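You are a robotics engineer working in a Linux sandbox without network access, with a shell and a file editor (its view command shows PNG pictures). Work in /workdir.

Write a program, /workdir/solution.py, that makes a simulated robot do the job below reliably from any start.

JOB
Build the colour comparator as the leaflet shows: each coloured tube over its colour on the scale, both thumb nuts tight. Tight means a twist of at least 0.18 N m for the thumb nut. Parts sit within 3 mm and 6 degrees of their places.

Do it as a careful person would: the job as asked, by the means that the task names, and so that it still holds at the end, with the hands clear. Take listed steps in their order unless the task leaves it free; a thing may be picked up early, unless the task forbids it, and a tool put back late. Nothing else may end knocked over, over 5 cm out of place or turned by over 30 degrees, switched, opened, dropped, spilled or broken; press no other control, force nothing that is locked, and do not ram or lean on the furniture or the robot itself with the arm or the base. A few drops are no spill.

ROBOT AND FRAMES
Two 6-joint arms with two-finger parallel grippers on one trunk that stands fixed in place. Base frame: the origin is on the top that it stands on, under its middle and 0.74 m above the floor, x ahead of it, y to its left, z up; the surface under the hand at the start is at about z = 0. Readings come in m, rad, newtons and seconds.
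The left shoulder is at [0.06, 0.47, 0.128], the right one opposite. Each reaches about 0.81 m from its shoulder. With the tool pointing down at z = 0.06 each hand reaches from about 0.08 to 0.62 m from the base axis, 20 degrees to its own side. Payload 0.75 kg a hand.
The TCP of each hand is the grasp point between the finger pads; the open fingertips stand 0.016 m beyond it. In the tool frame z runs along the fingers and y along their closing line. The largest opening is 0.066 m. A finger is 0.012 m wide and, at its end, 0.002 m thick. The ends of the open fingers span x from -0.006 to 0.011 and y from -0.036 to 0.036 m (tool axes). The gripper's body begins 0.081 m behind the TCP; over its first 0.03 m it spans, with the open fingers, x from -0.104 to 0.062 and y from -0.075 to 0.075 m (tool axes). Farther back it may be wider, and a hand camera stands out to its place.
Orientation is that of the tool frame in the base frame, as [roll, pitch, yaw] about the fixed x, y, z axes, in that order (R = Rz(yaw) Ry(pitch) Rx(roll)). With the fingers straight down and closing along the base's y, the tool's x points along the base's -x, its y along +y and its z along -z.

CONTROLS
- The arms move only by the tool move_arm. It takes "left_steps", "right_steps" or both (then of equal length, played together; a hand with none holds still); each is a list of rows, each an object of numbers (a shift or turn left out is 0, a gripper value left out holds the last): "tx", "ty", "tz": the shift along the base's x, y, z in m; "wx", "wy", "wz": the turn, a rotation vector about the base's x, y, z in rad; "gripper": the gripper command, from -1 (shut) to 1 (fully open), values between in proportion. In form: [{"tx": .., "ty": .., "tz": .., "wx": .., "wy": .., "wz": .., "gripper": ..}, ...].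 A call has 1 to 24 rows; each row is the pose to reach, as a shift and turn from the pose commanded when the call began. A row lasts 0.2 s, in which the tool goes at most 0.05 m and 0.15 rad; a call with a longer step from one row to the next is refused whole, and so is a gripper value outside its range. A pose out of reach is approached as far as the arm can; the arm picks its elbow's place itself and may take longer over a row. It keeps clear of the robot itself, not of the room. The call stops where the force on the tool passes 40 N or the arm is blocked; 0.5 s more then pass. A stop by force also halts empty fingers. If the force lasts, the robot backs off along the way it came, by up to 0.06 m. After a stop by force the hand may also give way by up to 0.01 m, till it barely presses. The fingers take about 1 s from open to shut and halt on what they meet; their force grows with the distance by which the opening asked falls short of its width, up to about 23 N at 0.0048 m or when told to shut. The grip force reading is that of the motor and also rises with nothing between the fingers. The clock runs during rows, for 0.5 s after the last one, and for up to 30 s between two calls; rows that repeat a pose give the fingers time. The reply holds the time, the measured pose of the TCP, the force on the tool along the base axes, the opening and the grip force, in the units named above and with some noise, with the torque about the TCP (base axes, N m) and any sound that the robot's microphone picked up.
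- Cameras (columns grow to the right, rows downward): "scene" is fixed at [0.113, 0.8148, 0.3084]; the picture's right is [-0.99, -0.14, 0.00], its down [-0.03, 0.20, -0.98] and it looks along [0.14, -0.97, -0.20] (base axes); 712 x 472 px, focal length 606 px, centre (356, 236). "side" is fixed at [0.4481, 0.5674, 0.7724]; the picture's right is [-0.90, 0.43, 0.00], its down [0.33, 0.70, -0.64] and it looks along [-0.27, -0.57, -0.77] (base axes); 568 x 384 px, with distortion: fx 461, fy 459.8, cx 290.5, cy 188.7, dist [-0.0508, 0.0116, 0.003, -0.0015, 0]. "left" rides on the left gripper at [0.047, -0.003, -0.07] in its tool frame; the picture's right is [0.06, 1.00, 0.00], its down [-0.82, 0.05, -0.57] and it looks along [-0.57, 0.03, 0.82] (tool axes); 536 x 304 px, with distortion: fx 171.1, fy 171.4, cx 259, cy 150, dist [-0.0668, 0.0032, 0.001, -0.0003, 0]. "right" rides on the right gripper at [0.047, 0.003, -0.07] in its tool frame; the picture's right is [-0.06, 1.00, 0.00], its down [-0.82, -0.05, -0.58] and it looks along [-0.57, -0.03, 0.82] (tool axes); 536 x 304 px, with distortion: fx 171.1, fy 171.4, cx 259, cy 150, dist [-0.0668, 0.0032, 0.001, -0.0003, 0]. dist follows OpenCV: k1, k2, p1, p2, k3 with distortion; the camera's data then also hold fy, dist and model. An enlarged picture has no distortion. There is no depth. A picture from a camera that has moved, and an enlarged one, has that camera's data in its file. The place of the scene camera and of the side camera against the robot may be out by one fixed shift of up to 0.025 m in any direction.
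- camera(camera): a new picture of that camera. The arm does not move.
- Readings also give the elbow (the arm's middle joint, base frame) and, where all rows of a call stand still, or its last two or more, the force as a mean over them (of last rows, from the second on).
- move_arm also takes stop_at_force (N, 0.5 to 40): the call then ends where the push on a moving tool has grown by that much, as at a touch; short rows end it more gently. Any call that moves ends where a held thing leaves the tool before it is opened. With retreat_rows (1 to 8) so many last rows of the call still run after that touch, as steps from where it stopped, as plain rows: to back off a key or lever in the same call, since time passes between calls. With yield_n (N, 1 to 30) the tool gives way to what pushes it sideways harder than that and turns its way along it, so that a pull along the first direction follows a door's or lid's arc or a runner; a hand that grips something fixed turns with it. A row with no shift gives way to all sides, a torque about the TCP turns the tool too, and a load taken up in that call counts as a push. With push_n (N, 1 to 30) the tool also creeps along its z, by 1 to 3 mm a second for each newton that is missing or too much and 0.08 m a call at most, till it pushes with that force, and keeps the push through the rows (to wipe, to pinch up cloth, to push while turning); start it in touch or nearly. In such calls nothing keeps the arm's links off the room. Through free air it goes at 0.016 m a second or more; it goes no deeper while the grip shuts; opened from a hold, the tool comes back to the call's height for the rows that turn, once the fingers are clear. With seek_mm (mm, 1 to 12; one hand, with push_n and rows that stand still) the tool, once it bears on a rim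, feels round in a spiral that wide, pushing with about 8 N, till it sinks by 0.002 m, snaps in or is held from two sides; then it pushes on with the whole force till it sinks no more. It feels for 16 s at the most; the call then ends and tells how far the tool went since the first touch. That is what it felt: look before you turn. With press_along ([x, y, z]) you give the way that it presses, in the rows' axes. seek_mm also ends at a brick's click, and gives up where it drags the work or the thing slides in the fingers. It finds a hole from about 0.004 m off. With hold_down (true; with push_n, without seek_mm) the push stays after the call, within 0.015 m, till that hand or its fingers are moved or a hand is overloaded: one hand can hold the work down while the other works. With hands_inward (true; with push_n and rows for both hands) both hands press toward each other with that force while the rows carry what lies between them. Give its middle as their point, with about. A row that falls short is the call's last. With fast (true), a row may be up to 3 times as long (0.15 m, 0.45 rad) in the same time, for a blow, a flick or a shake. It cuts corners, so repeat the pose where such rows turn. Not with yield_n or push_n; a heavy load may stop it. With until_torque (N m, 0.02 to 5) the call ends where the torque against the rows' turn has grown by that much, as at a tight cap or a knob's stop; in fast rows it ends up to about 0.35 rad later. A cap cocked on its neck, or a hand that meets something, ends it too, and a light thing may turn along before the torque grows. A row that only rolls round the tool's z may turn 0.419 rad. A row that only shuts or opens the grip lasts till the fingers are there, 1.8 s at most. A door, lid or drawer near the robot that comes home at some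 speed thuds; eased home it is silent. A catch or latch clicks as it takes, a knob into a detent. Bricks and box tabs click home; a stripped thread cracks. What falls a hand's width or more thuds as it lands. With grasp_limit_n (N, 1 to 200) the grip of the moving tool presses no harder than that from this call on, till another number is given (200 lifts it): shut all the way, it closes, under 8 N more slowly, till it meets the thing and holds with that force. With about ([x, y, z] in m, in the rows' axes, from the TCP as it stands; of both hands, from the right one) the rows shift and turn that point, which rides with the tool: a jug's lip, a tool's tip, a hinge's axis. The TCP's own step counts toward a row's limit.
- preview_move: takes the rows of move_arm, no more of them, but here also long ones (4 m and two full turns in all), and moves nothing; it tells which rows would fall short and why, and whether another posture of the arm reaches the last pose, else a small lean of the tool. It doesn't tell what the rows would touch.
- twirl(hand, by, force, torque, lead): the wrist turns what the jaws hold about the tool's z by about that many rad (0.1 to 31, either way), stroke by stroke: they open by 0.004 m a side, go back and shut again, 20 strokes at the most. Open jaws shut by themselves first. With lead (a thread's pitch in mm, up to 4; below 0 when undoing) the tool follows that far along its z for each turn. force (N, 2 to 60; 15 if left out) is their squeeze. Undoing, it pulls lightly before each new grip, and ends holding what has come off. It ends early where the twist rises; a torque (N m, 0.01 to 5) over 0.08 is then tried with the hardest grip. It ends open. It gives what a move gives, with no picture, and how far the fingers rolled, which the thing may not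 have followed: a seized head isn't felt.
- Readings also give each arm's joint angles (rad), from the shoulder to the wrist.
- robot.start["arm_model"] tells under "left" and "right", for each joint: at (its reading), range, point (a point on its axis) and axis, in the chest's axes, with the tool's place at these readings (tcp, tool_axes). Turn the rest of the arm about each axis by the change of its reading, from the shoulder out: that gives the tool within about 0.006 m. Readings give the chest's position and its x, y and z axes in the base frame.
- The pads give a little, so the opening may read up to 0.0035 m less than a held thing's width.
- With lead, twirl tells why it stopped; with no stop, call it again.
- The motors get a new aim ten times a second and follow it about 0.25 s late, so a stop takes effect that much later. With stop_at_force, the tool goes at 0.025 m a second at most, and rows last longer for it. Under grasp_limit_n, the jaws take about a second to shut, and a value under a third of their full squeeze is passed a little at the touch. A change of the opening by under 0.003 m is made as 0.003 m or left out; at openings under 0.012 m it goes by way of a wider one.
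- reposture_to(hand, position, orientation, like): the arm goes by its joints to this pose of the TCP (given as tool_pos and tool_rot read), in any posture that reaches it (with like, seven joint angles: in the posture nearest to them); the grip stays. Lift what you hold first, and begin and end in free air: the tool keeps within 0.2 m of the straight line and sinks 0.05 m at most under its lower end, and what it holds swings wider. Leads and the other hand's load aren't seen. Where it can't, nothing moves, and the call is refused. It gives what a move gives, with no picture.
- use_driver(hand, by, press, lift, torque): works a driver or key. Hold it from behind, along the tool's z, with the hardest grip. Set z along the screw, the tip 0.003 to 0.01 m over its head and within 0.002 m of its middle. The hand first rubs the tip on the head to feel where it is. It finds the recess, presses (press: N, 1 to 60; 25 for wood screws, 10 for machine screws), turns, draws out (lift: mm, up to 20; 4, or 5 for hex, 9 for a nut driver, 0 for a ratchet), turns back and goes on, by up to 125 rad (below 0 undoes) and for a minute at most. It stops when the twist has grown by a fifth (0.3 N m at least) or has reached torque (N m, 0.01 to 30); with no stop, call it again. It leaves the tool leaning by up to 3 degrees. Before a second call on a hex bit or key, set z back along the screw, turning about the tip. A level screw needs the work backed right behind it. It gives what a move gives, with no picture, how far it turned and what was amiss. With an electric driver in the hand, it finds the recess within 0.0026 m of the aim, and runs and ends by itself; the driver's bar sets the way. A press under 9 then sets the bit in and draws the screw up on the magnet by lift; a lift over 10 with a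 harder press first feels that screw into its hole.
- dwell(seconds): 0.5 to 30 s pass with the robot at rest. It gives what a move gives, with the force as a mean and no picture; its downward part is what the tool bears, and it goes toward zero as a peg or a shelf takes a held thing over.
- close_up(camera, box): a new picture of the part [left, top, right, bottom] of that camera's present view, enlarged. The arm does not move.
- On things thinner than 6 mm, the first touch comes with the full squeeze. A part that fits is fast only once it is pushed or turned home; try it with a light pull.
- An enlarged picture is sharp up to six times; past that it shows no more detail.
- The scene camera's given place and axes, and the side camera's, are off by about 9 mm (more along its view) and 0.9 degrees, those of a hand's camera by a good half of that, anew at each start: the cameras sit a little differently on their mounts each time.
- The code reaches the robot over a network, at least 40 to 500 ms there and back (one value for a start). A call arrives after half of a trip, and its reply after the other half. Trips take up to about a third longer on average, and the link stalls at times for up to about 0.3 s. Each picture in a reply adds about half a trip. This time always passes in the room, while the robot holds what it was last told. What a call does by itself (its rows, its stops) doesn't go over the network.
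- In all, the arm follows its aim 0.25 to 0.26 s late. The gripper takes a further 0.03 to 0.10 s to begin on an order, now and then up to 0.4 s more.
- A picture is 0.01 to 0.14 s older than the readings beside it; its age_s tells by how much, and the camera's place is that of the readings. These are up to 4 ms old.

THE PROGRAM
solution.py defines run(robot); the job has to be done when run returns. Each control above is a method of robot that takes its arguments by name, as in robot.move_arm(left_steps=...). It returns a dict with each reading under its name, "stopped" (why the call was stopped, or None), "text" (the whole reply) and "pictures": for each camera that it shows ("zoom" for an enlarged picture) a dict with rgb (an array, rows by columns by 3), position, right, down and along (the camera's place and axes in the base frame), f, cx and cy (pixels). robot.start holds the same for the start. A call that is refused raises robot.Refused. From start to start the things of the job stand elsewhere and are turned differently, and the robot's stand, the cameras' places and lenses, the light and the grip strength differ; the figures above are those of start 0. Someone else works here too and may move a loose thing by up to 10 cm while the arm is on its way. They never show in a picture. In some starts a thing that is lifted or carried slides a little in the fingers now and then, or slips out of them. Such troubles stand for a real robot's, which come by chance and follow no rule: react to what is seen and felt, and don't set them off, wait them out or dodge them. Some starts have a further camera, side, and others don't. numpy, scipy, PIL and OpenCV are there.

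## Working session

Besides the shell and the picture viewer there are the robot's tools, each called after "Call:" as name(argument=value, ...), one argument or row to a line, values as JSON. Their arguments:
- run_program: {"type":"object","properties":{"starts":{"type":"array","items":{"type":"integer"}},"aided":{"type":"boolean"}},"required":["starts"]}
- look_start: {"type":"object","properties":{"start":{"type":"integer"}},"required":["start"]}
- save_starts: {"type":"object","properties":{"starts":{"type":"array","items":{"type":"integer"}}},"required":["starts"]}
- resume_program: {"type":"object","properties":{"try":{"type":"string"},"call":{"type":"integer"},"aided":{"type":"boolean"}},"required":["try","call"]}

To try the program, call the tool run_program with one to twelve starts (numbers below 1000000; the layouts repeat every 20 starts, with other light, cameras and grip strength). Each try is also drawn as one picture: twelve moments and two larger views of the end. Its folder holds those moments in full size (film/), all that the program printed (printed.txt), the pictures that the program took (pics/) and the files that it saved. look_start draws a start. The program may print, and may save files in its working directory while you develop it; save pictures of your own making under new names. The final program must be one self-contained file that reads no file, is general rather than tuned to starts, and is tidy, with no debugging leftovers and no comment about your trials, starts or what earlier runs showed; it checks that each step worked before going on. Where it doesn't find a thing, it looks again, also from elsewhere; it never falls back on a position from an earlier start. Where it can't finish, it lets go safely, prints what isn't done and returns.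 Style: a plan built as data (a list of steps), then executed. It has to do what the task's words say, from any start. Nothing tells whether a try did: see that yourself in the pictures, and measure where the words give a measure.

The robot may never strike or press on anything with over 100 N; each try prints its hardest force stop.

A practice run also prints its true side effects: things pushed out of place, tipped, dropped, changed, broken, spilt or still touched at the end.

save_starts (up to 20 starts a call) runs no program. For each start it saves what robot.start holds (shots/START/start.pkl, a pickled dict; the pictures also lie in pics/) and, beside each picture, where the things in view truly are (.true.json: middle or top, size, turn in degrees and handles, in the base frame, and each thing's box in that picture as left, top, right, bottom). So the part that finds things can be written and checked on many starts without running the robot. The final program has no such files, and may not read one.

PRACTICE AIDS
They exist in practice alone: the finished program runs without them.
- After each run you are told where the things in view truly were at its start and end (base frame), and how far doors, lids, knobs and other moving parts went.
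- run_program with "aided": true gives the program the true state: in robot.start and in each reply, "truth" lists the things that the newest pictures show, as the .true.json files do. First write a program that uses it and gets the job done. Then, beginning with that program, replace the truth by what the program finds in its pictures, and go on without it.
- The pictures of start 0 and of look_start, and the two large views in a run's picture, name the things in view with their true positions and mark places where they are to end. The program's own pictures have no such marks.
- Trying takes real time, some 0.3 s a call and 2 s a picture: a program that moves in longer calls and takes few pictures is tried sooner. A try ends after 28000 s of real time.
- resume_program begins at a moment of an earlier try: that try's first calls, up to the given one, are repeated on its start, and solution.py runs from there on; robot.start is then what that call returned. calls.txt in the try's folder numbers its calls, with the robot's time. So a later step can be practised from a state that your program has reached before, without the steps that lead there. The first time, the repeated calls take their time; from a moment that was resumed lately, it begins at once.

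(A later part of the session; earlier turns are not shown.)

View /workdir/v/a.png

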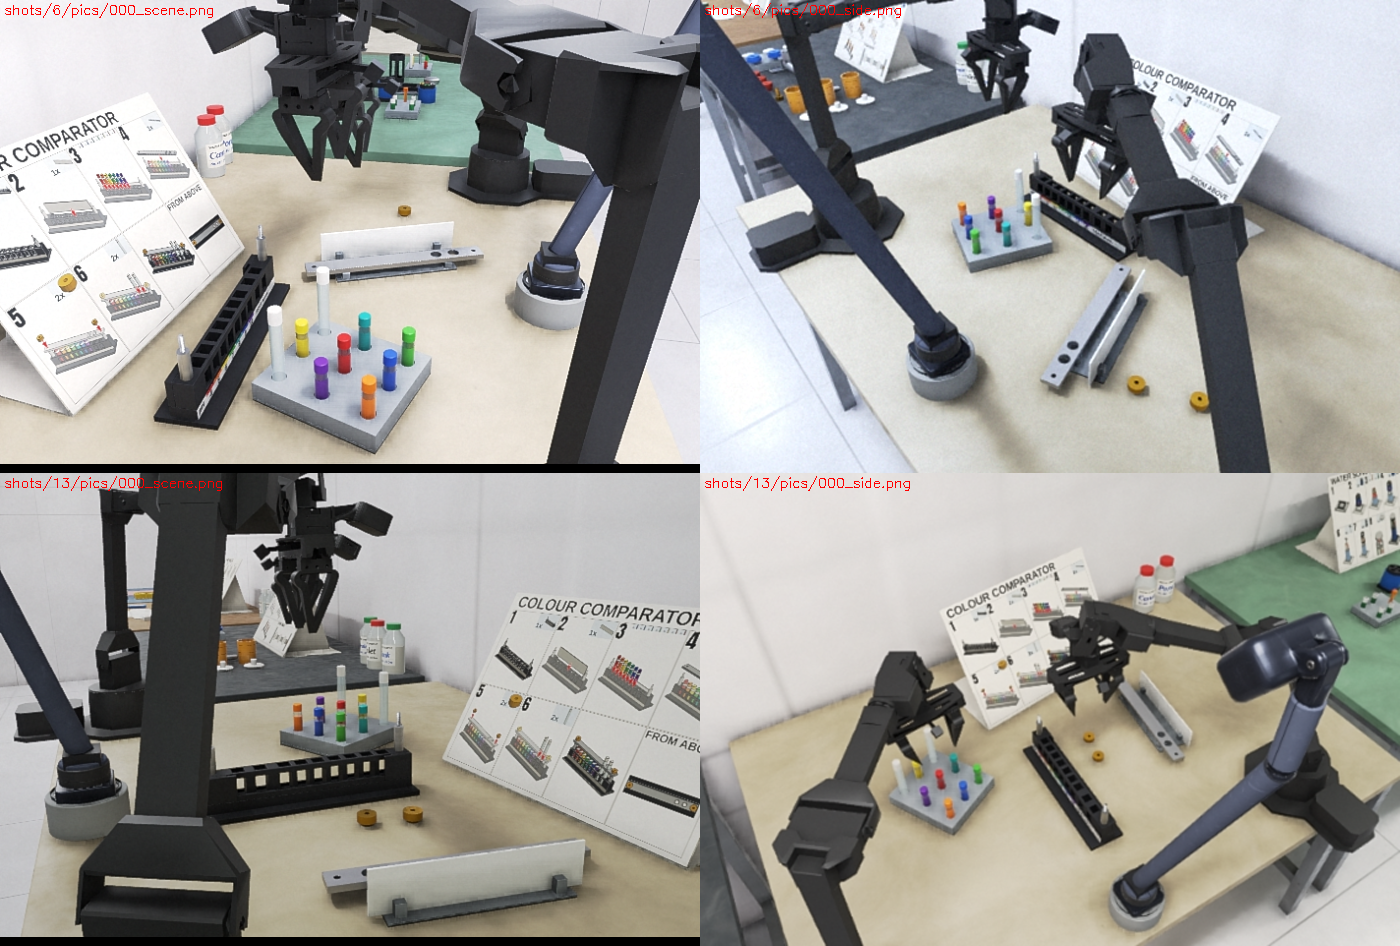

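```bash
cd /workdir && ls && wc -l src/*.py dev/*.py && cat src/a_geometry.py src/b_things.py
```

```text
build.py
dev
fakeall.sh
grid.py
lay.py
mont.py
nt.sh
old
pic.py
pics
runs
shots
sol.py
solution.py
src
start0
sub.py
t1.py
t2.py
t3.py
t4.py
t5.py
v
  186 src/a_geometry.py
  147 src/b_things.py
  103 src/c_filter.py
  108 src/c_parts.py
  233 src/d_arm.py
  163 src/e_vision.py
  209 src/f_scene.py
  290 src/g_handling.py
   39 dev/aided.py
   36 dev/bundle.py
   42 dev/fake.py
   90 dev/hooks.py
    4 dev/replay.py
   19 dev/servo.py
   44 dev/x1.py
   31 dev/x2.py
   20 dev/x3.py
 1764 total
from dataclasses import dataclass

import cv2
import numpy as np
from scipy.spatial import ConvexHull

MM = 1e-3
DEG = np.pi / 180


# ---------------------------------------------------------------- poses

def pose(rotation=None, position=(0, 0, 0)):
    """Homogeneous transform(s) from rotation matrices and positions."""
    rotation = np.eye(3) if rotation is None else np.asarray(rotation)
    position = np.asarray(position, float)
    lead = np.broadcast_shapes(rotation.shape[:-2], position.shape[:-1])
    out = np.zeros(lead + (4, 4))
    out[..., :3, :3], out[..., :3, 3], out[..., 3, 3] = rotation, position, 1
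    return out


def turn(axis, angle):
    """Rotation matrices about the coordinate axis 0, 1 or 2."""
    angle = np.asarray(angle, float)
    a, b = (axis + 1) % 3, (axis + 2) % 3
    out = np.zeros(angle.shape + (3, 3))
    out[..., axis, axis] = 1
    out[..., a, a] = out[..., b, b] = np.cos(angle)
    out[..., b, a], out[..., a, b] = np.sin(angle), -np.sin(angle)
    return out


def shift(x=0.0, y=0.0, z=0.0):
    return pose(position=np.stack(np.broadcast_arrays(x, y, z), -1))


def on_table(x, y, yaw):
    return pose(turn(2, yaw), (x, y, 0))


def inv(transform):
    back = np.swapaxes(transform[..., :3, :3], -1, -2)
    return pose(back, -(back @ transform[..., :3, 3:])[..., 0])


def apply(transform, points):
    points = np.asarray(points, float)
    if points.ndim == 1:
        return transform[..., :3, :3] @ points + transform[..., :3, 3]
    return points @ np.swapaxes(transform[..., :3, :3], -1, -2) + transform[..., None, :3, 3]


def rotation_vector(rotation):
    sine = (rotation - rotation.T)[[2, 0, 1], [1, 2, 0]] / 2
    if np.trace(rotation) > 2.9:
        return sine * (1 + sine @ sine / 6)
    return cv2.Rodrigues(np.ascontiguousarray(rotation))[0].ravel()


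def from_twist(twist):
    return pose(cv2.Rodrigues(np.array(twist[3:], float))[0], twist[:3])


def to_twist(transform):
    return np.r_[transform[:3, 3], rotation_vector(transform[:3, :3])]


def adjoint(transform):
    rotation = transform[:3, :3]
    out = np.zeros((6, 6))
    out[:3, :3] = out[3:, 3:] = rotation
    out[:3, 3:] = np.cross(transform[:3, 3], rotation.T).T
    return out


def wrap(angle):
    return (angle + np.pi) % (2 * np.pi) - np.pi


def heading(transform):
    return np.arctan2(transform[1, 0], transform[0, 0])


def lean(transform):
    """Angle between the z axis of a pose and the vertical."""
    return np.arccos(np.clip(transform[2, 2], -1, 1))


def pointing(yaw, tilt):
    """Tool rotation with the fingers swung by tilt from straight down toward the heading yaw."""
    return turn(2, yaw) @ turn(1, np.pi - np.asarray(tilt, float))


def grid(*axes):
    return [values.ravel() for values in np.meshgrid(*axes, indexing="ij")]


# ---------------------------------------------------------------- shapes

class Shape:
    """A rigid thing, given in mm: edges that cameras see and convex solids that hide and obstruct."""

    def __init__(self):
        self.points, self.tangents = np.zeros((0, 3)), np.zeros((0, 3))
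        self.drums, self.solids = [], []
        self.skin, self.corners = np.zeros((0, 3)), np.zeros((0, 3))
        self.low = self.high = self.centre = self.radius = None

    def _add_edge(self, points, tangents):
        self.points = np.vstack([self.points, points * MM])
        self.tangents = np.vstack([self.tangents, tangents])

    def line(self, start, end, count):
        start, way = np.array(start, float), np.subtract(end, start)
        along = 0.05 + 0.9 * (np.arange(count) + 0.5) / count
        self._add_edge(start + along[:, None] * way, np.tile(way / np.linalg.norm(way), (count, 1)))

    def rectangle(self, xs, ys, z, counts):
        for y in ys:
            self.line((xs[0], y, z), (xs[1], y, z), counts[0])
        for x in xs:
            self.line((x, ys[0], z), (x, ys[1], z), counts[1])

    def ring(self, x, y, z, radius, count=24):
        angle = np.arange(count) * 2 * np.pi / count
        cos, sin = np.cos(angle), np.sin(angle)
        self._add_edge(np.c_[x + radius * cos, y + radius * sin, z + 0 * angle], np.c_[-sin, cos, 0 * angle])

    def drum(self, x, y, zs, radius, count):
        """The two outlines of an upright cylinder."""
        heights = zs[0] + (zs[1] - zs[0]) * (np.arange(count) + 0.5) / count
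        self.drums.append((np.array([x, y]) * MM, radius * MM, heights * MM))

    def hull(self, corners, spacing=None):
        """Add a convex solid; with spacing, also skin points for when it moves among obstacles."""
        corners = np.array(corners, float) * MM
        hull = ConvexHull(corners)
        self.solids.append(np.unique(hull.equations.round(6), axis=0))
        self.corners = np.vstack([self.corners, corners])
        self.low, self.high = self.corners.min(0), self.corners.max(0)
        self.centre, self.radius = (self.low + self.high) / 2, np.linalg.norm(self.high - self.low) / 2
        if spacing:
            skin = []
            for a, b, c in corners[hull.simplices]:
                parts = int(max(np.linalg.norm([a - b, b - c, c - a], axis=1)) / (0.5 * spacing * MM)) + 1
                u, v = (w / parts for w in grid(np.arange(parts + 1), np.arange(parts + 1)))
                skin.append((a + u[:, None] * (b - a) + v[:, None] * (c - a))[u + v <= 1.0001])
            skin = np.vstack([corners] + skin)
            first = np.unique(np.floor(skin / (spacing * MM)), axis=0, return_index=True)[1]
            self.skin = np.vstack([self.skin, corners, skin[first]])

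    def box(self, xs, ys, zs, spacing=None):
        self.hull(np.transpose(grid(xs, ys, zs)), spacing)

    def post(self, x, y, zs, radius, spacing=None):
        angle, z = grid(np.arange(12) * np.pi / 6, zs)
        self.hull(np.c_[x + radius * np.cos(angle), y + radius * np.sin(angle), z], spacing)

    def edges(self, eye):
        """Edge points and their tangents as seen from eye."""
        points, tangents = [self.points], [self.tangents]
        for centre, radius, heights in self.drums:
            way = eye[:2] - centre
            half = np.arccos(min(1, radius / (np.linalg.norm(way) + 1e-9)))
            for angle in np.arctan2(way[1], way[0]) + np.array([-half, half]):
                rim = centre + radius * np.array([np.cos(angle), np.sin(angle)])
                points.append(np.c_[np.tile(rim, (len(heights), 1)), heights])
                tangents.append(np.tile([0, 0, 1.0], (len(heights), 1)))
        return np.vstack(points), np.vstack(tangents)

    def hides(self, eye, points, grow):
        """Which points lie behind a solid, grown by so much, as seen from eye."""
        hidden = np.zeros(len(points), bool)
        for planes in self.solids:
            outside = points @ planes[:, :3].T + planes[:, 3] - grow
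            rate = planes[:, :3] @ eye + planes[:, 3] - grow - outside
            rate[np.abs(rate) < 1e-12] = 1e-12
            crossing = -outside / rate
            enter = np.where(rate < 0, crossing, 0).max(1).clip(0)
            hidden |= enter < np.where(rate > 0, crossing, 1).min(1).clip(max=1)
        return hidden

    def distance(self, points):
        """A lower bound of each point's distance from the solids; negative inside."""
        return np.min([(points @ planes[:, :3].T + planes[:, 3]).max(1) for planes in self.solids], 0)


# ---------------------------------------------------------------- the kit and the hands
# Origins lie under the middle of each thing. The block's x runs along its scale, its y toward the screen.

ROW_Y, FLOOR_Z, DECK_Z, POST_Z, STUD_Z, STUD_X = -2, 22, 56, 92, 114.5, 134
SCALE = {"red": -108, "orange": -84, "yellow": -60, "green": -36, "teal": -12, "blue": 12, "purple": 36}
CELL_X = (69, 99)
SLOT_Y, BAR_Z, THREAD_START = 12.5, 93.5, 6
RACK_HOLES = [(x, y) for y in (-60, 0, 60) for x in (-50, 0, 50)]
RACK_FLOOR_Z = 5
TUBE_LENGTH, CELL_LENGTH = 70, 118
SCREEN_HEIGHT, BAR_HEIGHT, NUT_HEIGHT = 50, 8, 15


def block_shape():
    shape = Shape()
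    for z in (1.5, 6):
        shape.rectangle((-150, 150), (-38, 38), z, (50, 14))
    shape.box((-150, 150), (-38, 38), (0, 6))
    shape.box((-146, 146), (-14, 10), (0, DECK_Z))
    shape.box((-146, 146), (-14, 19), (0, FLOOR_Z))
    shape.line((-146, -14, DECK_Z), (146, -14, DECK_Z), 50)
    shape.line((-104, 10, DECK_Z), (104, 10, DECK_Z), 40)
    for side in (-1, 1):
        outline = [(146, -14, 10), (146, 19, 12), (104, 19, 3), (104, 15, 6), (116, 15, 4), (116, 10, 0)]
        for (x0, y0, count), (x1, y1, _) in zip(outline, outline[1:]):
            shape.line((side * x0, y0, DECK_Z), (side * x1, y1, DECK_Z), count)
        shape.box((side * 104, side * 146), (15, 19), (0, DECK_Z))
        shape.box((side * 116, side * 146), (0, 19), (0, DECK_Z))
        for y in (-14, 19):
            shape.line((side * 146, y, 6), (side * 146, y, DECK_Z), 12)
        x = side * STUD_X
        for radius, zs, count in ((7, (DECK_Z, POST_Z), 12), (3, (POST_Z, STUD_Z - 1), 8)):
            shape.drum(x, ROW_Y, zs, radius, count)
        shape.post(x, ROW_Y, (0, POST_Z), 7)
        shape.post(x, ROW_Y, (0, STUD_Z), 3)
        shape.ring(x, ROW_Y, POST_Z, 7)
        shape.ring(x, ROW_Y, DECK_Z, 7)
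    for x in (*SCALE.values(), *CELL_X):
        shape.rectangle((x - 8.8, x + 8.8), (ROW_Y - 8.8, ROW_Y + 8.8), DECK_Z, (6, 6))
    return shape


def rack_shape():
    shape = Shape()
    for z in (1.5, 27):
        shape.rectangle((-75, 75), (-82, 82), z, (30, 30))
    for x, y in zip(*grid((-75, 75), (-82, 82))):
        shape.line((x, y, 2), (x, y, 27), 6)
    for x, y in RACK_HOLES:
        shape.ring(x, y, 27, 9, 16)
    shape.box((-75, 75), (-82, 82), (0, 27))
    return shape


def tube_shape(length):
    shape = Shape()
    for z, radius in ((2, 7.92), (length - 13.15, 7.92), (length - 1.15, 7.92), (length, 7.02)):
        shape.ring(0, 0, z, radius, 32)
    shape.drum(0, 0, (2, length - 1), 7.92, 20)
    shape.post(0, 0, (0, length - 0.8), 8.1, 7)
    return shape


def screen_shape():
    shape = Shape()
    for z in (0, SCREEN_HEIGHT):
        shape.rectangle((-115, 115), (-1.5, 1.5), z, (50, 2))
    for x, y in zip(*grid((-115, 115), (-1.5, 1.5))):
        shape.line((x, y, 0), (x, y, SCREEN_HEIGHT), 16)
    shape.box((-115, 115), (-1.5, 1.5), (0, SCREEN_HEIGHT), 10)
    return shape


def bar_shape():
    shape = Shape()
    for z in (0, BAR_HEIGHT):
        shape.rectangle((-147, 147), (-15, 15), z, (50, 12))
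    for x, radius in ((-STUD_X, 3.6), (STUD_X, 3.6), (CELL_X[0], 9.2), (CELL_X[1], 9.2)):
        shape.ring(x, 0, BAR_HEIGHT, radius)
    shape.box((-147, 147), (-15, 15), (0, BAR_HEIGHT), 10)
    return shape


def rest_shape():
    """The plate under bar and screen, in the axes of the bar as it lies there."""
    shape = Shape()
    shape.rectangle((-100, 100), (-20, 65), 4, (40, 16))
    shape.box((-100, 100), (-20, 65), (0, 4))
    return shape


def nut_shape():
    shape = Shape()
    for z in (5, NUT_HEIGHT):
        shape.ring(0, 0, z, 13, 40)
    shape.ring(0, 0, NUT_HEIGHT, 3.3, 12)
    shape.drum(0, 0, (5, NUT_HEIGHT), 13, 5)
    shape.post(0, 0, (5, NUT_HEIGHT), 13, 7)
    shape.post(0, 0, (0, 5), 8.5, 7)
    return shape


def finger_shape(side):
    """One finger in tool axes, with its pad at y = 0."""
    shape = Shape()
    tip_front, tip_back = (9.03, side * 0.24, 16.3), (-0.99, side * -0.05, 15.27)
    shape.line(tip_front, tip_back, 8)
    shape.line(tip_front, (16.34, side * 18.49, -22), 24)
    shape.line(tip_back, (-24.17, side * 6.49, -48), 36)
    sections = [(16, (-1, 9), (0, 2)), (-22, (-15, 17), (3, 18.5)), (-45, (-25, 29), (6, 25)), (-75, (-20, 24), (3, 26))]
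    for lower, upper, spacing in zip(sections, sections[1:], (4, 9, 14)):
        shape.hull([(x, side * y, z) for z, xs, ys in (lower, upper) for x in xs for y in ys], spacing)
    return shape


def palm_shape():
    """Rail, plate, hand camera, motor, large camera housing and wrist, in tool axes."""
    shape = Shape()
    for xs, half, zs in (((-20, 22), 75, (-100, -75)), ((-32, 34), 40, (-105, -97)), ((20, 64), 12, (-104, -76)),
                         ((-35, 16), 25, (-138, -95)), ((-112, -35), 25, (-145, -103)), ((-35, 35), 35, (-225, -138))):
        shape.box(xs, (-half, half), zs, 16)
    return shape


def link_shape(length, half):
    shape = Shape()
    shape.box((-half, half), (-half, half), (-half, length + 20), 30)
    return shape


def stand_shape(shoulders):
    """The feet of both arms and the pole between them, in the base frame."""
    shape = Shape()
    for x, y, z in np.array(shoulders) / MM:
        shape.post(x, y, (0, z + 35), 65)
        shape.post(x, y, (0, 25), 100)
    shape.post(0, 0, (0, 95), 52)
    shape.box((-200, 25), (-30, 30), (0, 800))
    return shape


def leaflet_shape():
    shape = Shape()
    shape.hull([(x, y, z) for x in (-210, 210) for y, z in ((-97, 0), (97, 0), (40, 265), (97, 265))])
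    return shape
```

```bash
cd /workdir && cat src/c_filter.py src/c_parts.py src/d_arm.py
```

```text
# ---------------------------------------------------------------- estimation

class Filter:
    """One Kalman filter over the errors of the arms and cameras and the poses of all things."""

    def __init__(self):
        self.state, self.cov = np.zeros(0), np.zeros((0, 0))

    def reserve(self, sigmas):
        first = len(self.state)
        self.state = np.r_[self.state, np.zeros(len(sigmas))]
        self.cov = np.pad(self.cov, (0, len(sigmas)))
        slots = slice(first, len(self.state))
        self.blur(slots, sigmas)
        return slots

    def blur(self, slots, sigmas, keep=1.0):
        """Keep only a share of what is known about these states, and add noise: sigmas, or a root of its covariance."""
        root = np.diag(sigmas) if np.ndim(sigmas) == 1 else sigmas
        self.state[slots] *= keep
        self.cov[slots, :] *= keep
        self.cov[:, slots] *= keep
        self.cov[slots, slots] += root @ root.T

    def mix(self, slots, rows):
        """Replace these states by new ones that depend on them, or on all states, by rows."""
        change = np.eye(len(self.state))
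        change[slots, slots if rows.shape[1] == 6 else slice(None)] = rows
        self.cov = change @ self.cov @ change.T

    def predict(self, observer, frames):
        """Poses of the frames in the observer's axes, and their Jacobian."""
        eye, eye_jacobian = observer.locate()
        poses, jacobians = [], []
        for frame in frames:
            place, jacobian = frame.locate()
            poses.append(inv(eye) @ place)
            jacobians.append(jacobian - adjoint(inv(poses[-1])) @ eye_jacobian)
        return poses, np.vstack(jacobians)

    def update(self, observer, frames, seen, info, pull, noise):
        """Fuse relative poses whose cost about seen is  twist' info twist / 2 - pull' twist."""
        prior = self.state.copy()
        for _ in range(3):
            poses, jacobian = self.predict(observer, frames)
            gap = np.concatenate([to_twist(inv(a) @ b) for a, b in zip(poses, seen)])
            spread = jacobian @ self.cov @ jacobian.T + np.diag(np.square(noise))
            gain = self.cov @ jacobian.T @ np.linalg.inv(np.eye(len(gap)) + info @ spread)
            self.state = prior + gain @ (pull + info @ (gap + jacobian @ (self.state - prior)))
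        self.cov -= gain @ info @ jacobian @ self.cov
        self.cov = (self.cov + self.cov.T) / 2


def spread_of(shifts, turns):
    """Six standard deviations from mm and degrees, each one number or three."""
    return np.r_[np.broadcast_to(shifts, 3) * MM, np.broadcast_to(turns, 3) * DEG]


class Frame:
    """An estimated pose that rides on its parent, or stands in the base frame."""

    def __init__(self, estimator, parent, local, sigmas=None, shape=None, name=""):
        self.filter, self.parent, self.local, self.shape, self.name = estimator, parent, local, shape, name
        self.slots = None if sigmas is None else estimator.reserve(sigmas)

    def relative(self):
        return self.local if self.slots is None else self.local @ from_twist(self.filter.state[self.slots])

    def pose(self):
        return self.relative() if self.parent is None else self.parent.pose() @ self.relative()

    def position(self, point=(0, 0, 0)):
        return apply(self.pose(), np.array(point) * MM)

    def locate(self):
        place, jacobian = self.relative(), np.zeros((6, len(self.filter.state)))
        if self.parent is not None:
            above, jacobian = self.parent.locate()
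            place, jacobian = above @ place, adjoint(inv(place)) @ jacobian
        if self.slots is not None:
            jacobian[:, self.slots] += np.eye(6)
        return place, jacobian

    def blur(self, sigmas):
        self.local, self.filter.state[self.slots] = self.relative(), 0
        self.filter.blur(self.slots, sigmas)

    def put(self, parent, local, sigmas):
        """Forget the pose and begin anew."""
        self.parent, self.local = parent, local
        self.filter.blur(self.slots, sigmas, keep=0)

    def attach(self, parent):
        """Ride on another frame from now on, with all that is known so far."""
        (self.local,), jacobian = self.filter.predict(parent, [self])
        self.filter.mix(self.slots, jacobian)
        self.filter.state[self.slots] = 0
        self.parent = parent

    def rides_on(self, other):
        return self is other or self.parent is not None and self.parent.rides_on(other)


# ---------------------------------------------------------------- parts and their seats

PAD = np.array([2, 0, 8]) * MM
FINGER_END = np.array([(-1, 0, 16), (9, 0, 16)]) * MM


@dataclass(frozen=True, eq=False)
class Kind:
    """How one kind of part is handled; lengths in mm, angles in degrees."""

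    shape: Shape
    width: float
    opening: float
    tip_height: float
    lift: float
    spins: int
    spots: tuple
    tilts: tuple = (0,)
    offsets: tuple = (0,)

    def fills(self, gap):
        """Whether this reading of the opening fits a part of this kind between the pads, which give a little."""
        return max(self.width - 4.5, 0.7) < gap / MM < self.width + 1

    def symmetries(self):
        return pose(turn(2, np.arange(self.spins) * 2 * np.pi / self.spins))

    def grasps(self):
        """Tool poses in the part's axes and how awkward each is, the easiest first."""
        yaw, tilt, offset = grid((0, np.pi) if self.spins == 1 else (0,), self.tilts, self.offsets)
        rotation = pointing(yaw, tilt * DEG)
        lowest = ((FINGER_END - PAD) @ rotation[:, 2].T).min(0)
        tools = pose(rotation, np.c_[offset * MM, 0 * offset, self.tip_height * MM - lowest] - rotation @ PAD)
        costs = np.square(tilt / 35) + np.square(offset / 35)
        order = np.argsort(costs, kind="stable")
        return tools[order], costs[order]


TUBE = Kind(tube_shape(TUBE_LENGTH), 16, 34, 53, 34, 24, ((0, 0, 5, 20), (0, 0, 60, 18)), (0, 15, 30, 45))
CELL = Kind(tube_shape(CELL_LENGTH), 16, 34, 100, 34, 24, ((0, 0, 5, 20), (0, 0, 108, 18)), (0, 15, 30, 45, 55))
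SCREEN = Kind(screen_shape(), 3, 26, 37, 30, 2, ((-108, 0, 20, 40), (108, 0, 20, 40), (0, 0, 30, 45)),
              (-10, 0, 10, 20, 30, 40, 50), (-70, -50, -25, 0, 25, 50, 70))
BAR = Kind(bar_shape(), 30, 50, -4, 25, 1, ((-STUD_X, 0, 4, 25), (STUD_X, 0, 4, 25), (84, 0, 8, 35)),
           (-10, 0, 10, 20, 30, 40), (-50, -25, 0, 25, 50))
NUT = Kind(nut_shape(), 26, 46, 3.5, 25, 24, ((0, 0, 10, 22),), offsets=(-2,))


class Part(Frame):
    """A loose part of the kit."""

    def __init__(self, estimator, parent, local, sigmas, kind, name):
        super().__init__(estimator, parent, local, sigmas, kind.shape, name)
        self.kind = kind

    def spots(self):
        return [(self.position(spot[:3]), spot[3] * MM) for spot in self.kind.spots]

    def spin(self, symmetry):
        """Name the part's axes anew, by a turn that leaves its shape as it is."""
        self.blur(np.zeros(6))
        self.filter.mix(self.slots, adjoint(inv(symmetry)))
        self.local = self.local @ symmetry

    def pad_noise(self, shifts, turns):
        """Noise of a held part that slides and turns about the pads, given in tool axes."""
        return adjoint(inv(self.relative()) @ shift(*PAD)) * spread_of(shifts, turns)


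@dataclass(frozen=True)
class Entry:
    """A way into a seat. Each stage is (x, y, z, tip) in mm and degrees: where the leading end, half a span
    from the part's middle, lies from its seated place, and by how much the other end is raised."""

    above: tuple
    hover: tuple
    gate: tuple
    inside: tuple
    tolerance: float
    watched: bool = False
    span: float = 0

    def pose(self, stage, lead):
        x, y, z, tip = stage
        end = lead * self.span / 2 * MM
        return shift(end + lead * x * MM, y * MM, z * MM) @ pose(turn(1, lead * tip * DEG)) @ shift(-end)


POCKET = Entry((0, 0, 78, 0), (0, 0, 48, 0), (0, 0, 38, 0), ((0, 0, 25, 0),), 1.2)
BAR_HOLE = Entry((0, 0, 102, 0), (0, 0, 94, 0), (0, 0, 84, 0), ((0, 0, 69, 0), (0, 0, 24, 0)), 1.3)
SLOT = Entry((-15, 10, 56, 6), (-15, 2, 46, 6), (-15, 2, 38, 6), ((-15, 2, 24, 6), (-15, -1.7, 23, 6), (0.3, -1.5, 22, 6), (1, -1.3, 20, 0)),
             1.8, True, 230)
STUDS = Entry((0, 0, 36, 1.5), (0, 0, 34, 1.5), (0, 0, 25, 1.5), ((0, 0, 17.5, 1.5), (0, 0, 7, 0.5)), 0.9, True, 2 * STUD_X)
THREAD = Entry((0, 0, 28, 0), (0, 0, 26, 0), (0, 0, 17, 0), (), 1.0, True)
TABLE = Entry((0, 0, 35, 0), (0, 0, 25, 0), (0, 0, 8, 0), (), 5)


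@dataclass(frozen=True)
class Seat:
    """Where a part is to stand: a pose on a holder, or on the bench if there is none."""

    holder: Frame
    local: np.ndarray
    entry: Entry

    def pose(self):
        return self.local if self.holder is None else self.holder.pose() @ self.local


# ---------------------------------------------------------------- arms

JOINTS = [0, 1, 3, 4, 5, 6]
FULL_GAP = 66 * MM


class Kinematics:
    """Closed-form kinematics of one arm; its joint angles are signed so that both arms are alike."""

    MASSES = ((1, 0.8, 0.7), (2, 0.32, 0.5), (2, 0.41, 0.85), (4, 0.12, 0.35), (5, 0.6, 0.5))

    def __init__(self, model, chest):
        points = np.array(model["point"])[JOINTS] + chest
        side = np.sign(model["axis"][0][2])
        self.signs = np.array([side, 1, 1, side, 1, side])
        self.limits = np.array(model["range"])[JOINTS]
        angles = np.array(model["at"])[JOINTS] * self.signs
        self.shoulder = points[1]
        upper = turn(2, -angles[0]) @ (points[2] - points[1])
        self.upper, self.crank = np.linalg.norm(upper), np.arctan2(upper[0], upper[2]) - angles[1]
        self.forearm = np.linalg.norm(points[4] - points[2])
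        self.hand = np.linalg.norm(np.array(model["tcp"]) + chest - points[4])

    def links(self, q):
        """Poses of the upper arm, the forearm and the tool."""
        q = np.moveaxis(q, -1, 0)
        upper = pose(turn(2, q[0]) @ turn(1, q[1] + self.crank), self.shoulder)
        forearm = upper @ pose(turn(1, q[2] - self.crank), (0, 0, self.upper))
        wrist = pose(turn(2, q[3]) @ turn(1, q[4]) @ turn(2, q[5]), (0, 0, self.forearm))
        return upper, forearm, forearm @ wrist @ shift(z=self.hand)

    def forward(self, q):
        return self.links(q)[2]

    def inverse(self, tool):
        """Joint angles for tool poses, and how much room is left to the ends of reach and range (rad)."""
        wrist = tool[..., :3, 3] - self.hand * tool[..., :3, 2] - self.shoulder
        out, span = np.hypot(wrist[..., 0], wrist[..., 1]), np.linalg.norm(wrist, axis=-1)
        cosine = (span ** 2 - self.upper ** 2 - self.forearm ** 2) / (2 * self.upper * self.forearm)
        bend = np.arccos(np.clip(cosine, -1, 1))
        waist = np.arctan2(wrist[..., 1], wrist[..., 0])
        slope = np.arctan2(out, wrist[..., 2]) - np.arctan2(self.forearm * np.sin(bend),
                                                           self.upper + self.forearm * np.cos(bend))
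        rest = turn(1, -slope - bend) @ turn(2, -waist) @ tool[..., :3, :3]
        q = np.stack([waist, slope - self.crank, bend + self.crank,
                      np.arctan2(rest[..., 1, 2], rest[..., 0, 2]), np.arccos(np.clip(rest[..., 2, 2], -1, 1)),
                      np.arctan2(rest[..., 2, 1], -rest[..., 2, 0])], -1)
        room = np.minimum(q - self.limits[:, 0], self.limits[:, 1] - q).min(-1)
        return q, np.min([room, bend - 0.12, q[..., 4] - 0.3, 1.9 - np.abs(q[..., 3]), out * 5 - 0.4], 0)

    def axes(self, q):
        """The tool pose, and a point and the direction of each joint's axis."""
        upper, forearm, tool = self.links(q)
        wrist = apply(forearm, (0, 0, self.forearm))
        pitch = forearm[:3, :3] @ turn(2, q[3])[:, 1]
        return (tool, np.array([self.shoulder, self.shoulder, forearm[:3, 3], wrist, wrist, wrist]),
                np.array([(0, 0, 1), upper[:3, 1], upper[:3, 1], forearm[:3, 2], pitch, tool[:3, 2]]))

    def jacobian(self, q):
        """Twist of the tool, in its own axes, for a turn of each joint."""
        tool, points, axes = self.axes(q)
        return np.vstack([(np.cross(axes, tool[:3, 3] - points) @ tool[:3, :3]).T, (axes @ tool[:3, :3]).T])

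    def gravity(self, q):
        """Torque of the arm's weight about each joint."""
        tool, points, axes = self.axes(q)
        spans = {1: points[1:3], 2: points[2:4], 4: (points[4], tool[:3, 3]), 5: (points[4], apply(tool, (-0.024, 0, 0)))}
        torque = np.zeros(6)
        for joint, mass, share in self.MASSES:
            centre = spans[joint][0] + share * (spans[joint][1] - spans[joint][0])
            arm, axis = centre - points[:joint + 1], axes[:joint + 1]
            torque[:joint + 1] += 9.81 * mass * (axis[:, 1] * arm[:, 0] - axis[:, 0] * arm[:, 1])
        return torque


class Arm(Frame):
    """An arm: as a frame it is the true tool pose, estimated from the joint readings and their errors."""

    SAG = 2.4e-3
    FRICTION = np.array([2, 13, 9, 3, 6, 5]) * 1e-3
    WANDER = np.array([0.8, 1.5, 1.5, 2, 2.5, 2]) * 1e-3

    def __init__(self, robot, estimator, name):
        start = robot.start
        foot = Frame(estimator, None, np.eye(4), spread_of(0.5, (0.15, 0.15, 0.05)))
        super().__init__(estimator, foot, np.eye(4), shape=palm_shape(), name=name)
        self.robot = robot
        self.kin = Kinematics(start["arm_model"][name], np.round(start["chest position"], 3))
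        self.offsets = estimator.reserve(np.array([10, 12, 12, 20, 40, 40]) * 1e-3)
        self.give = estimator.reserve(np.array([0, 2, 4, 10, 12, 5]) * 1e-3)
        self.wander = estimator.reserve(self.WANDER)
        self.fingers = [Frame(estimator, self, np.eye(4), shape=finger_shape(side), name="finger") for side in (-1, 1)]
        self.limbs = [Frame(estimator, None, np.eye(4), shape=link_shape(300, 35), name="limb") for _ in range(2)]
        self.q = self.load = self.gap = self.squeeze = self.held = None
        self.read(start)
        mount = inv(self.kin.forward(self.q)) @ camera_pose(start["pictures"][name])
        self.camera = Frame(estimator, self, mount, spread_of((4, 4, 7), 0.45))
        self.aim = self.q - self.SAG * self.load
        self.trail = np.array([self.FRICTION, -self.FRICTION])

    def body(self):
        return [self, *self.fingers, *self.limbs]

    def errors(self, load):
        state = self.filter.state
        return state[self.offsets] + state[self.give] * load + state[self.wander]

    def joints(self):
        return self.q + self.errors(self.load)

    def relative(self):
        return self.kin.forward(self.joints())

    def locate(self):
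        place, jacobian = super().locate()
        joints = self.kin.jacobian(self.joints())
        jacobian[:, self.offsets] = jacobian[:, self.wander] = joints
        jacobian[:, self.give] = joints * self.load
        return place, jacobian

    def read(self, reply):
        roll, pitch, yaw = reply[self.name + "_tool_rot"]
        self.stand_at(pose(turn(2, yaw) @ turn(1, pitch) @ turn(0, roll), reply[self.name + "_tool_pos"]))
        self.gap, self.squeeze = reply[self.name + "_finger_gap"], reply[self.name + "_grasp_force"]
        for side, finger in zip((-1, 1), self.fingers):
            finger.local = shift(y=side * self.gap / 2)

    def stand_at(self, reading):
        q = self.kin.inverse(reading)[0]
        if self.q is not None:
            keep = np.exp(-np.linalg.norm(q - self.q) / 0.6)
            self.filter.blur(self.wander, self.WANDER * np.sqrt(1 - keep ** 2), keep)
        self.q, self.load = q, self.kin.gravity(q)
        for limb, place in zip(self.limbs, self.kin.links(q)):
            limb.local = place

    def solve(self, tools):
        """True joint angles for true tool poses, with the room left."""
        return self.kin.inverse(inv(self.parent.pose()) @ tools)

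    def aims_for(self, tools):
        """Joint commands that bring the true tool along these poses, despite sag and friction."""
        aims, goals, at = [], [], self.q
        trail = self.q - self.aim - self.SAG * self.load
        for q in self.solve(tools)[0]:
            load = self.kin.gravity(q)
            goal = q - self.errors(load)
            moves = np.abs(goal - at) > 1e-3
            trail = np.where(moves, np.where(goal > at, self.trail[1], self.trail[0]), trail)
            at = np.where(moves, goal, at)
            aims.append(at - self.SAG * load - trail)
            goals.append(at)
        return np.array(aims), np.array(goals)

    def send(self, aims, gap=None, **options):
        """One move_arm call through these joint commands."""
        begin, rows = self.kin.forward(self.aim), []
        for tool in self.kin.forward(aims):
            step = np.r_[tool[:3, 3] - begin[:3, 3], rotation_vector(tool[:3, :3] @ begin[:3, :3].T)]
            rows.append(dict(zip(("tx", "ty", "tz", "wx", "wy", "wz"), step.tolist())))
            if gap is not None:
                rows[-1]["gripper"] = float(np.clip(2 * gap / FULL_GAP - 1, -1, 1))
        reply = self.robot.move_arm(**{self.name + "_steps": rows}, **options)
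        self.aim = aims[-1]
        self.read(reply)
        return reply

    def follow(self, tools, speed=0.2, rest=0, free=True):
        """Move along true tool poses, easing in and out. In free air, learn how the joints trail."""
        aims, goals = self.aims_for(np.reshape(tools, (-1, 4, 4)))
        aims, goals = np.vstack([self.aim, aims]), np.vstack([self.q, goals])
        places = self.kin.forward(aims)
        steps = [max(np.linalg.norm(twist[:3]), 0.3 * np.linalg.norm(twist[3:]), 0.25 * np.abs(change).max(), 1e-6)
                 for twist, change in zip(map(to_twist, inv(places[:-1]) @ places[1:]), np.diff(aims, axis=0))]
        way = np.r_[0, np.cumsum(steps)]
        count = int(way[-1] / (0.2 * speed)) + 1
        pace = np.minimum(np.minimum(np.arange(count + 2) + 1.5, np.arange(count + 2)[::-1] + 0.7) / 3, 1)
        pace = pace if count > 2 else np.ones(count)
        marks = np.r_[np.cumsum(pace) / pace.sum(), np.ones(rest)] * way[-1]
        rows = np.transpose([np.interp(marks, way, column) for column in aims.T])
        for first in range(0, len(rows), 24):
            reply = self.send(rows[first:first + 24])
            if reply["stopped"]:
                self.take_up_slack()
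                raise Trouble(f"the {self.name} arm was stopped: {reply['stopped']}")
        if free:
            self.learn_trail(goals)

    def learn_trail(self, goals):
        trail = self.q - self.aim - self.SAG * self.load
        for joint, column in enumerate(goals.T):
            earlier = column[np.abs(column - column[-1]) > 4e-3]
            if len(earlier):
                forward = int(column[-1] > earlier[-1])
                self.trail[forward, joint] += 0.35 * np.clip(trail[joint] - self.trail[forward, joint], -0.01, 0.01)

    def take_up_slack(self):
        """After a call that chose its own end, take the command to lie where the arm rests."""
        self.aim = self.q - self.SAG * self.load

    def synchronise(self):
        """In free air, give the present pose as an absolute command, so that the command is known again."""
        self.take_up_slack()
        tool = self.kin.forward(self.aim)
        angles = [np.arctan2(tool[2, 1], tool[2, 2]), -np.arcsin(tool[2, 0]), heading(tool)]
        like = np.insert(self.q * self.kin.signs, 2, 0)
        self.read(self.robot.reposture_to(hand=self.name, position=tool[:3, 3].tolist(),
                                          orientation=[float(a) for a in angles], like=like.tolist()))

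    def relax(self):
        """Take the allowance for friction out of the command, so that shaking does not make the arm creep."""
        self.send(np.tile(self.q - self.SAG * self.load, (2, 1)))

    def grip(self, gap, **options):
        self.send(np.tile(self.aim, (2, 1)), gap, **options)

    def roll(self, angle, step, **options):
        """Turn only the last joint to this angle, by at most step a row. Returns the last reply."""
        count = int(abs(angle - self.aim[5]) / step) + 1
        aims = np.tile(self.aim, (count, 1))
        aims[:, 5] = np.linspace(self.aim[5], angle, count + 1)[1:]
        for first in range(0, count, 24):
            reply = self.send(aims[first:first + 24], **options)
            if reply["stopped"]:
                self.take_up_slack()
                break
        return reply


class Trouble(Exception):
    """A step did not work out as planned."""
```

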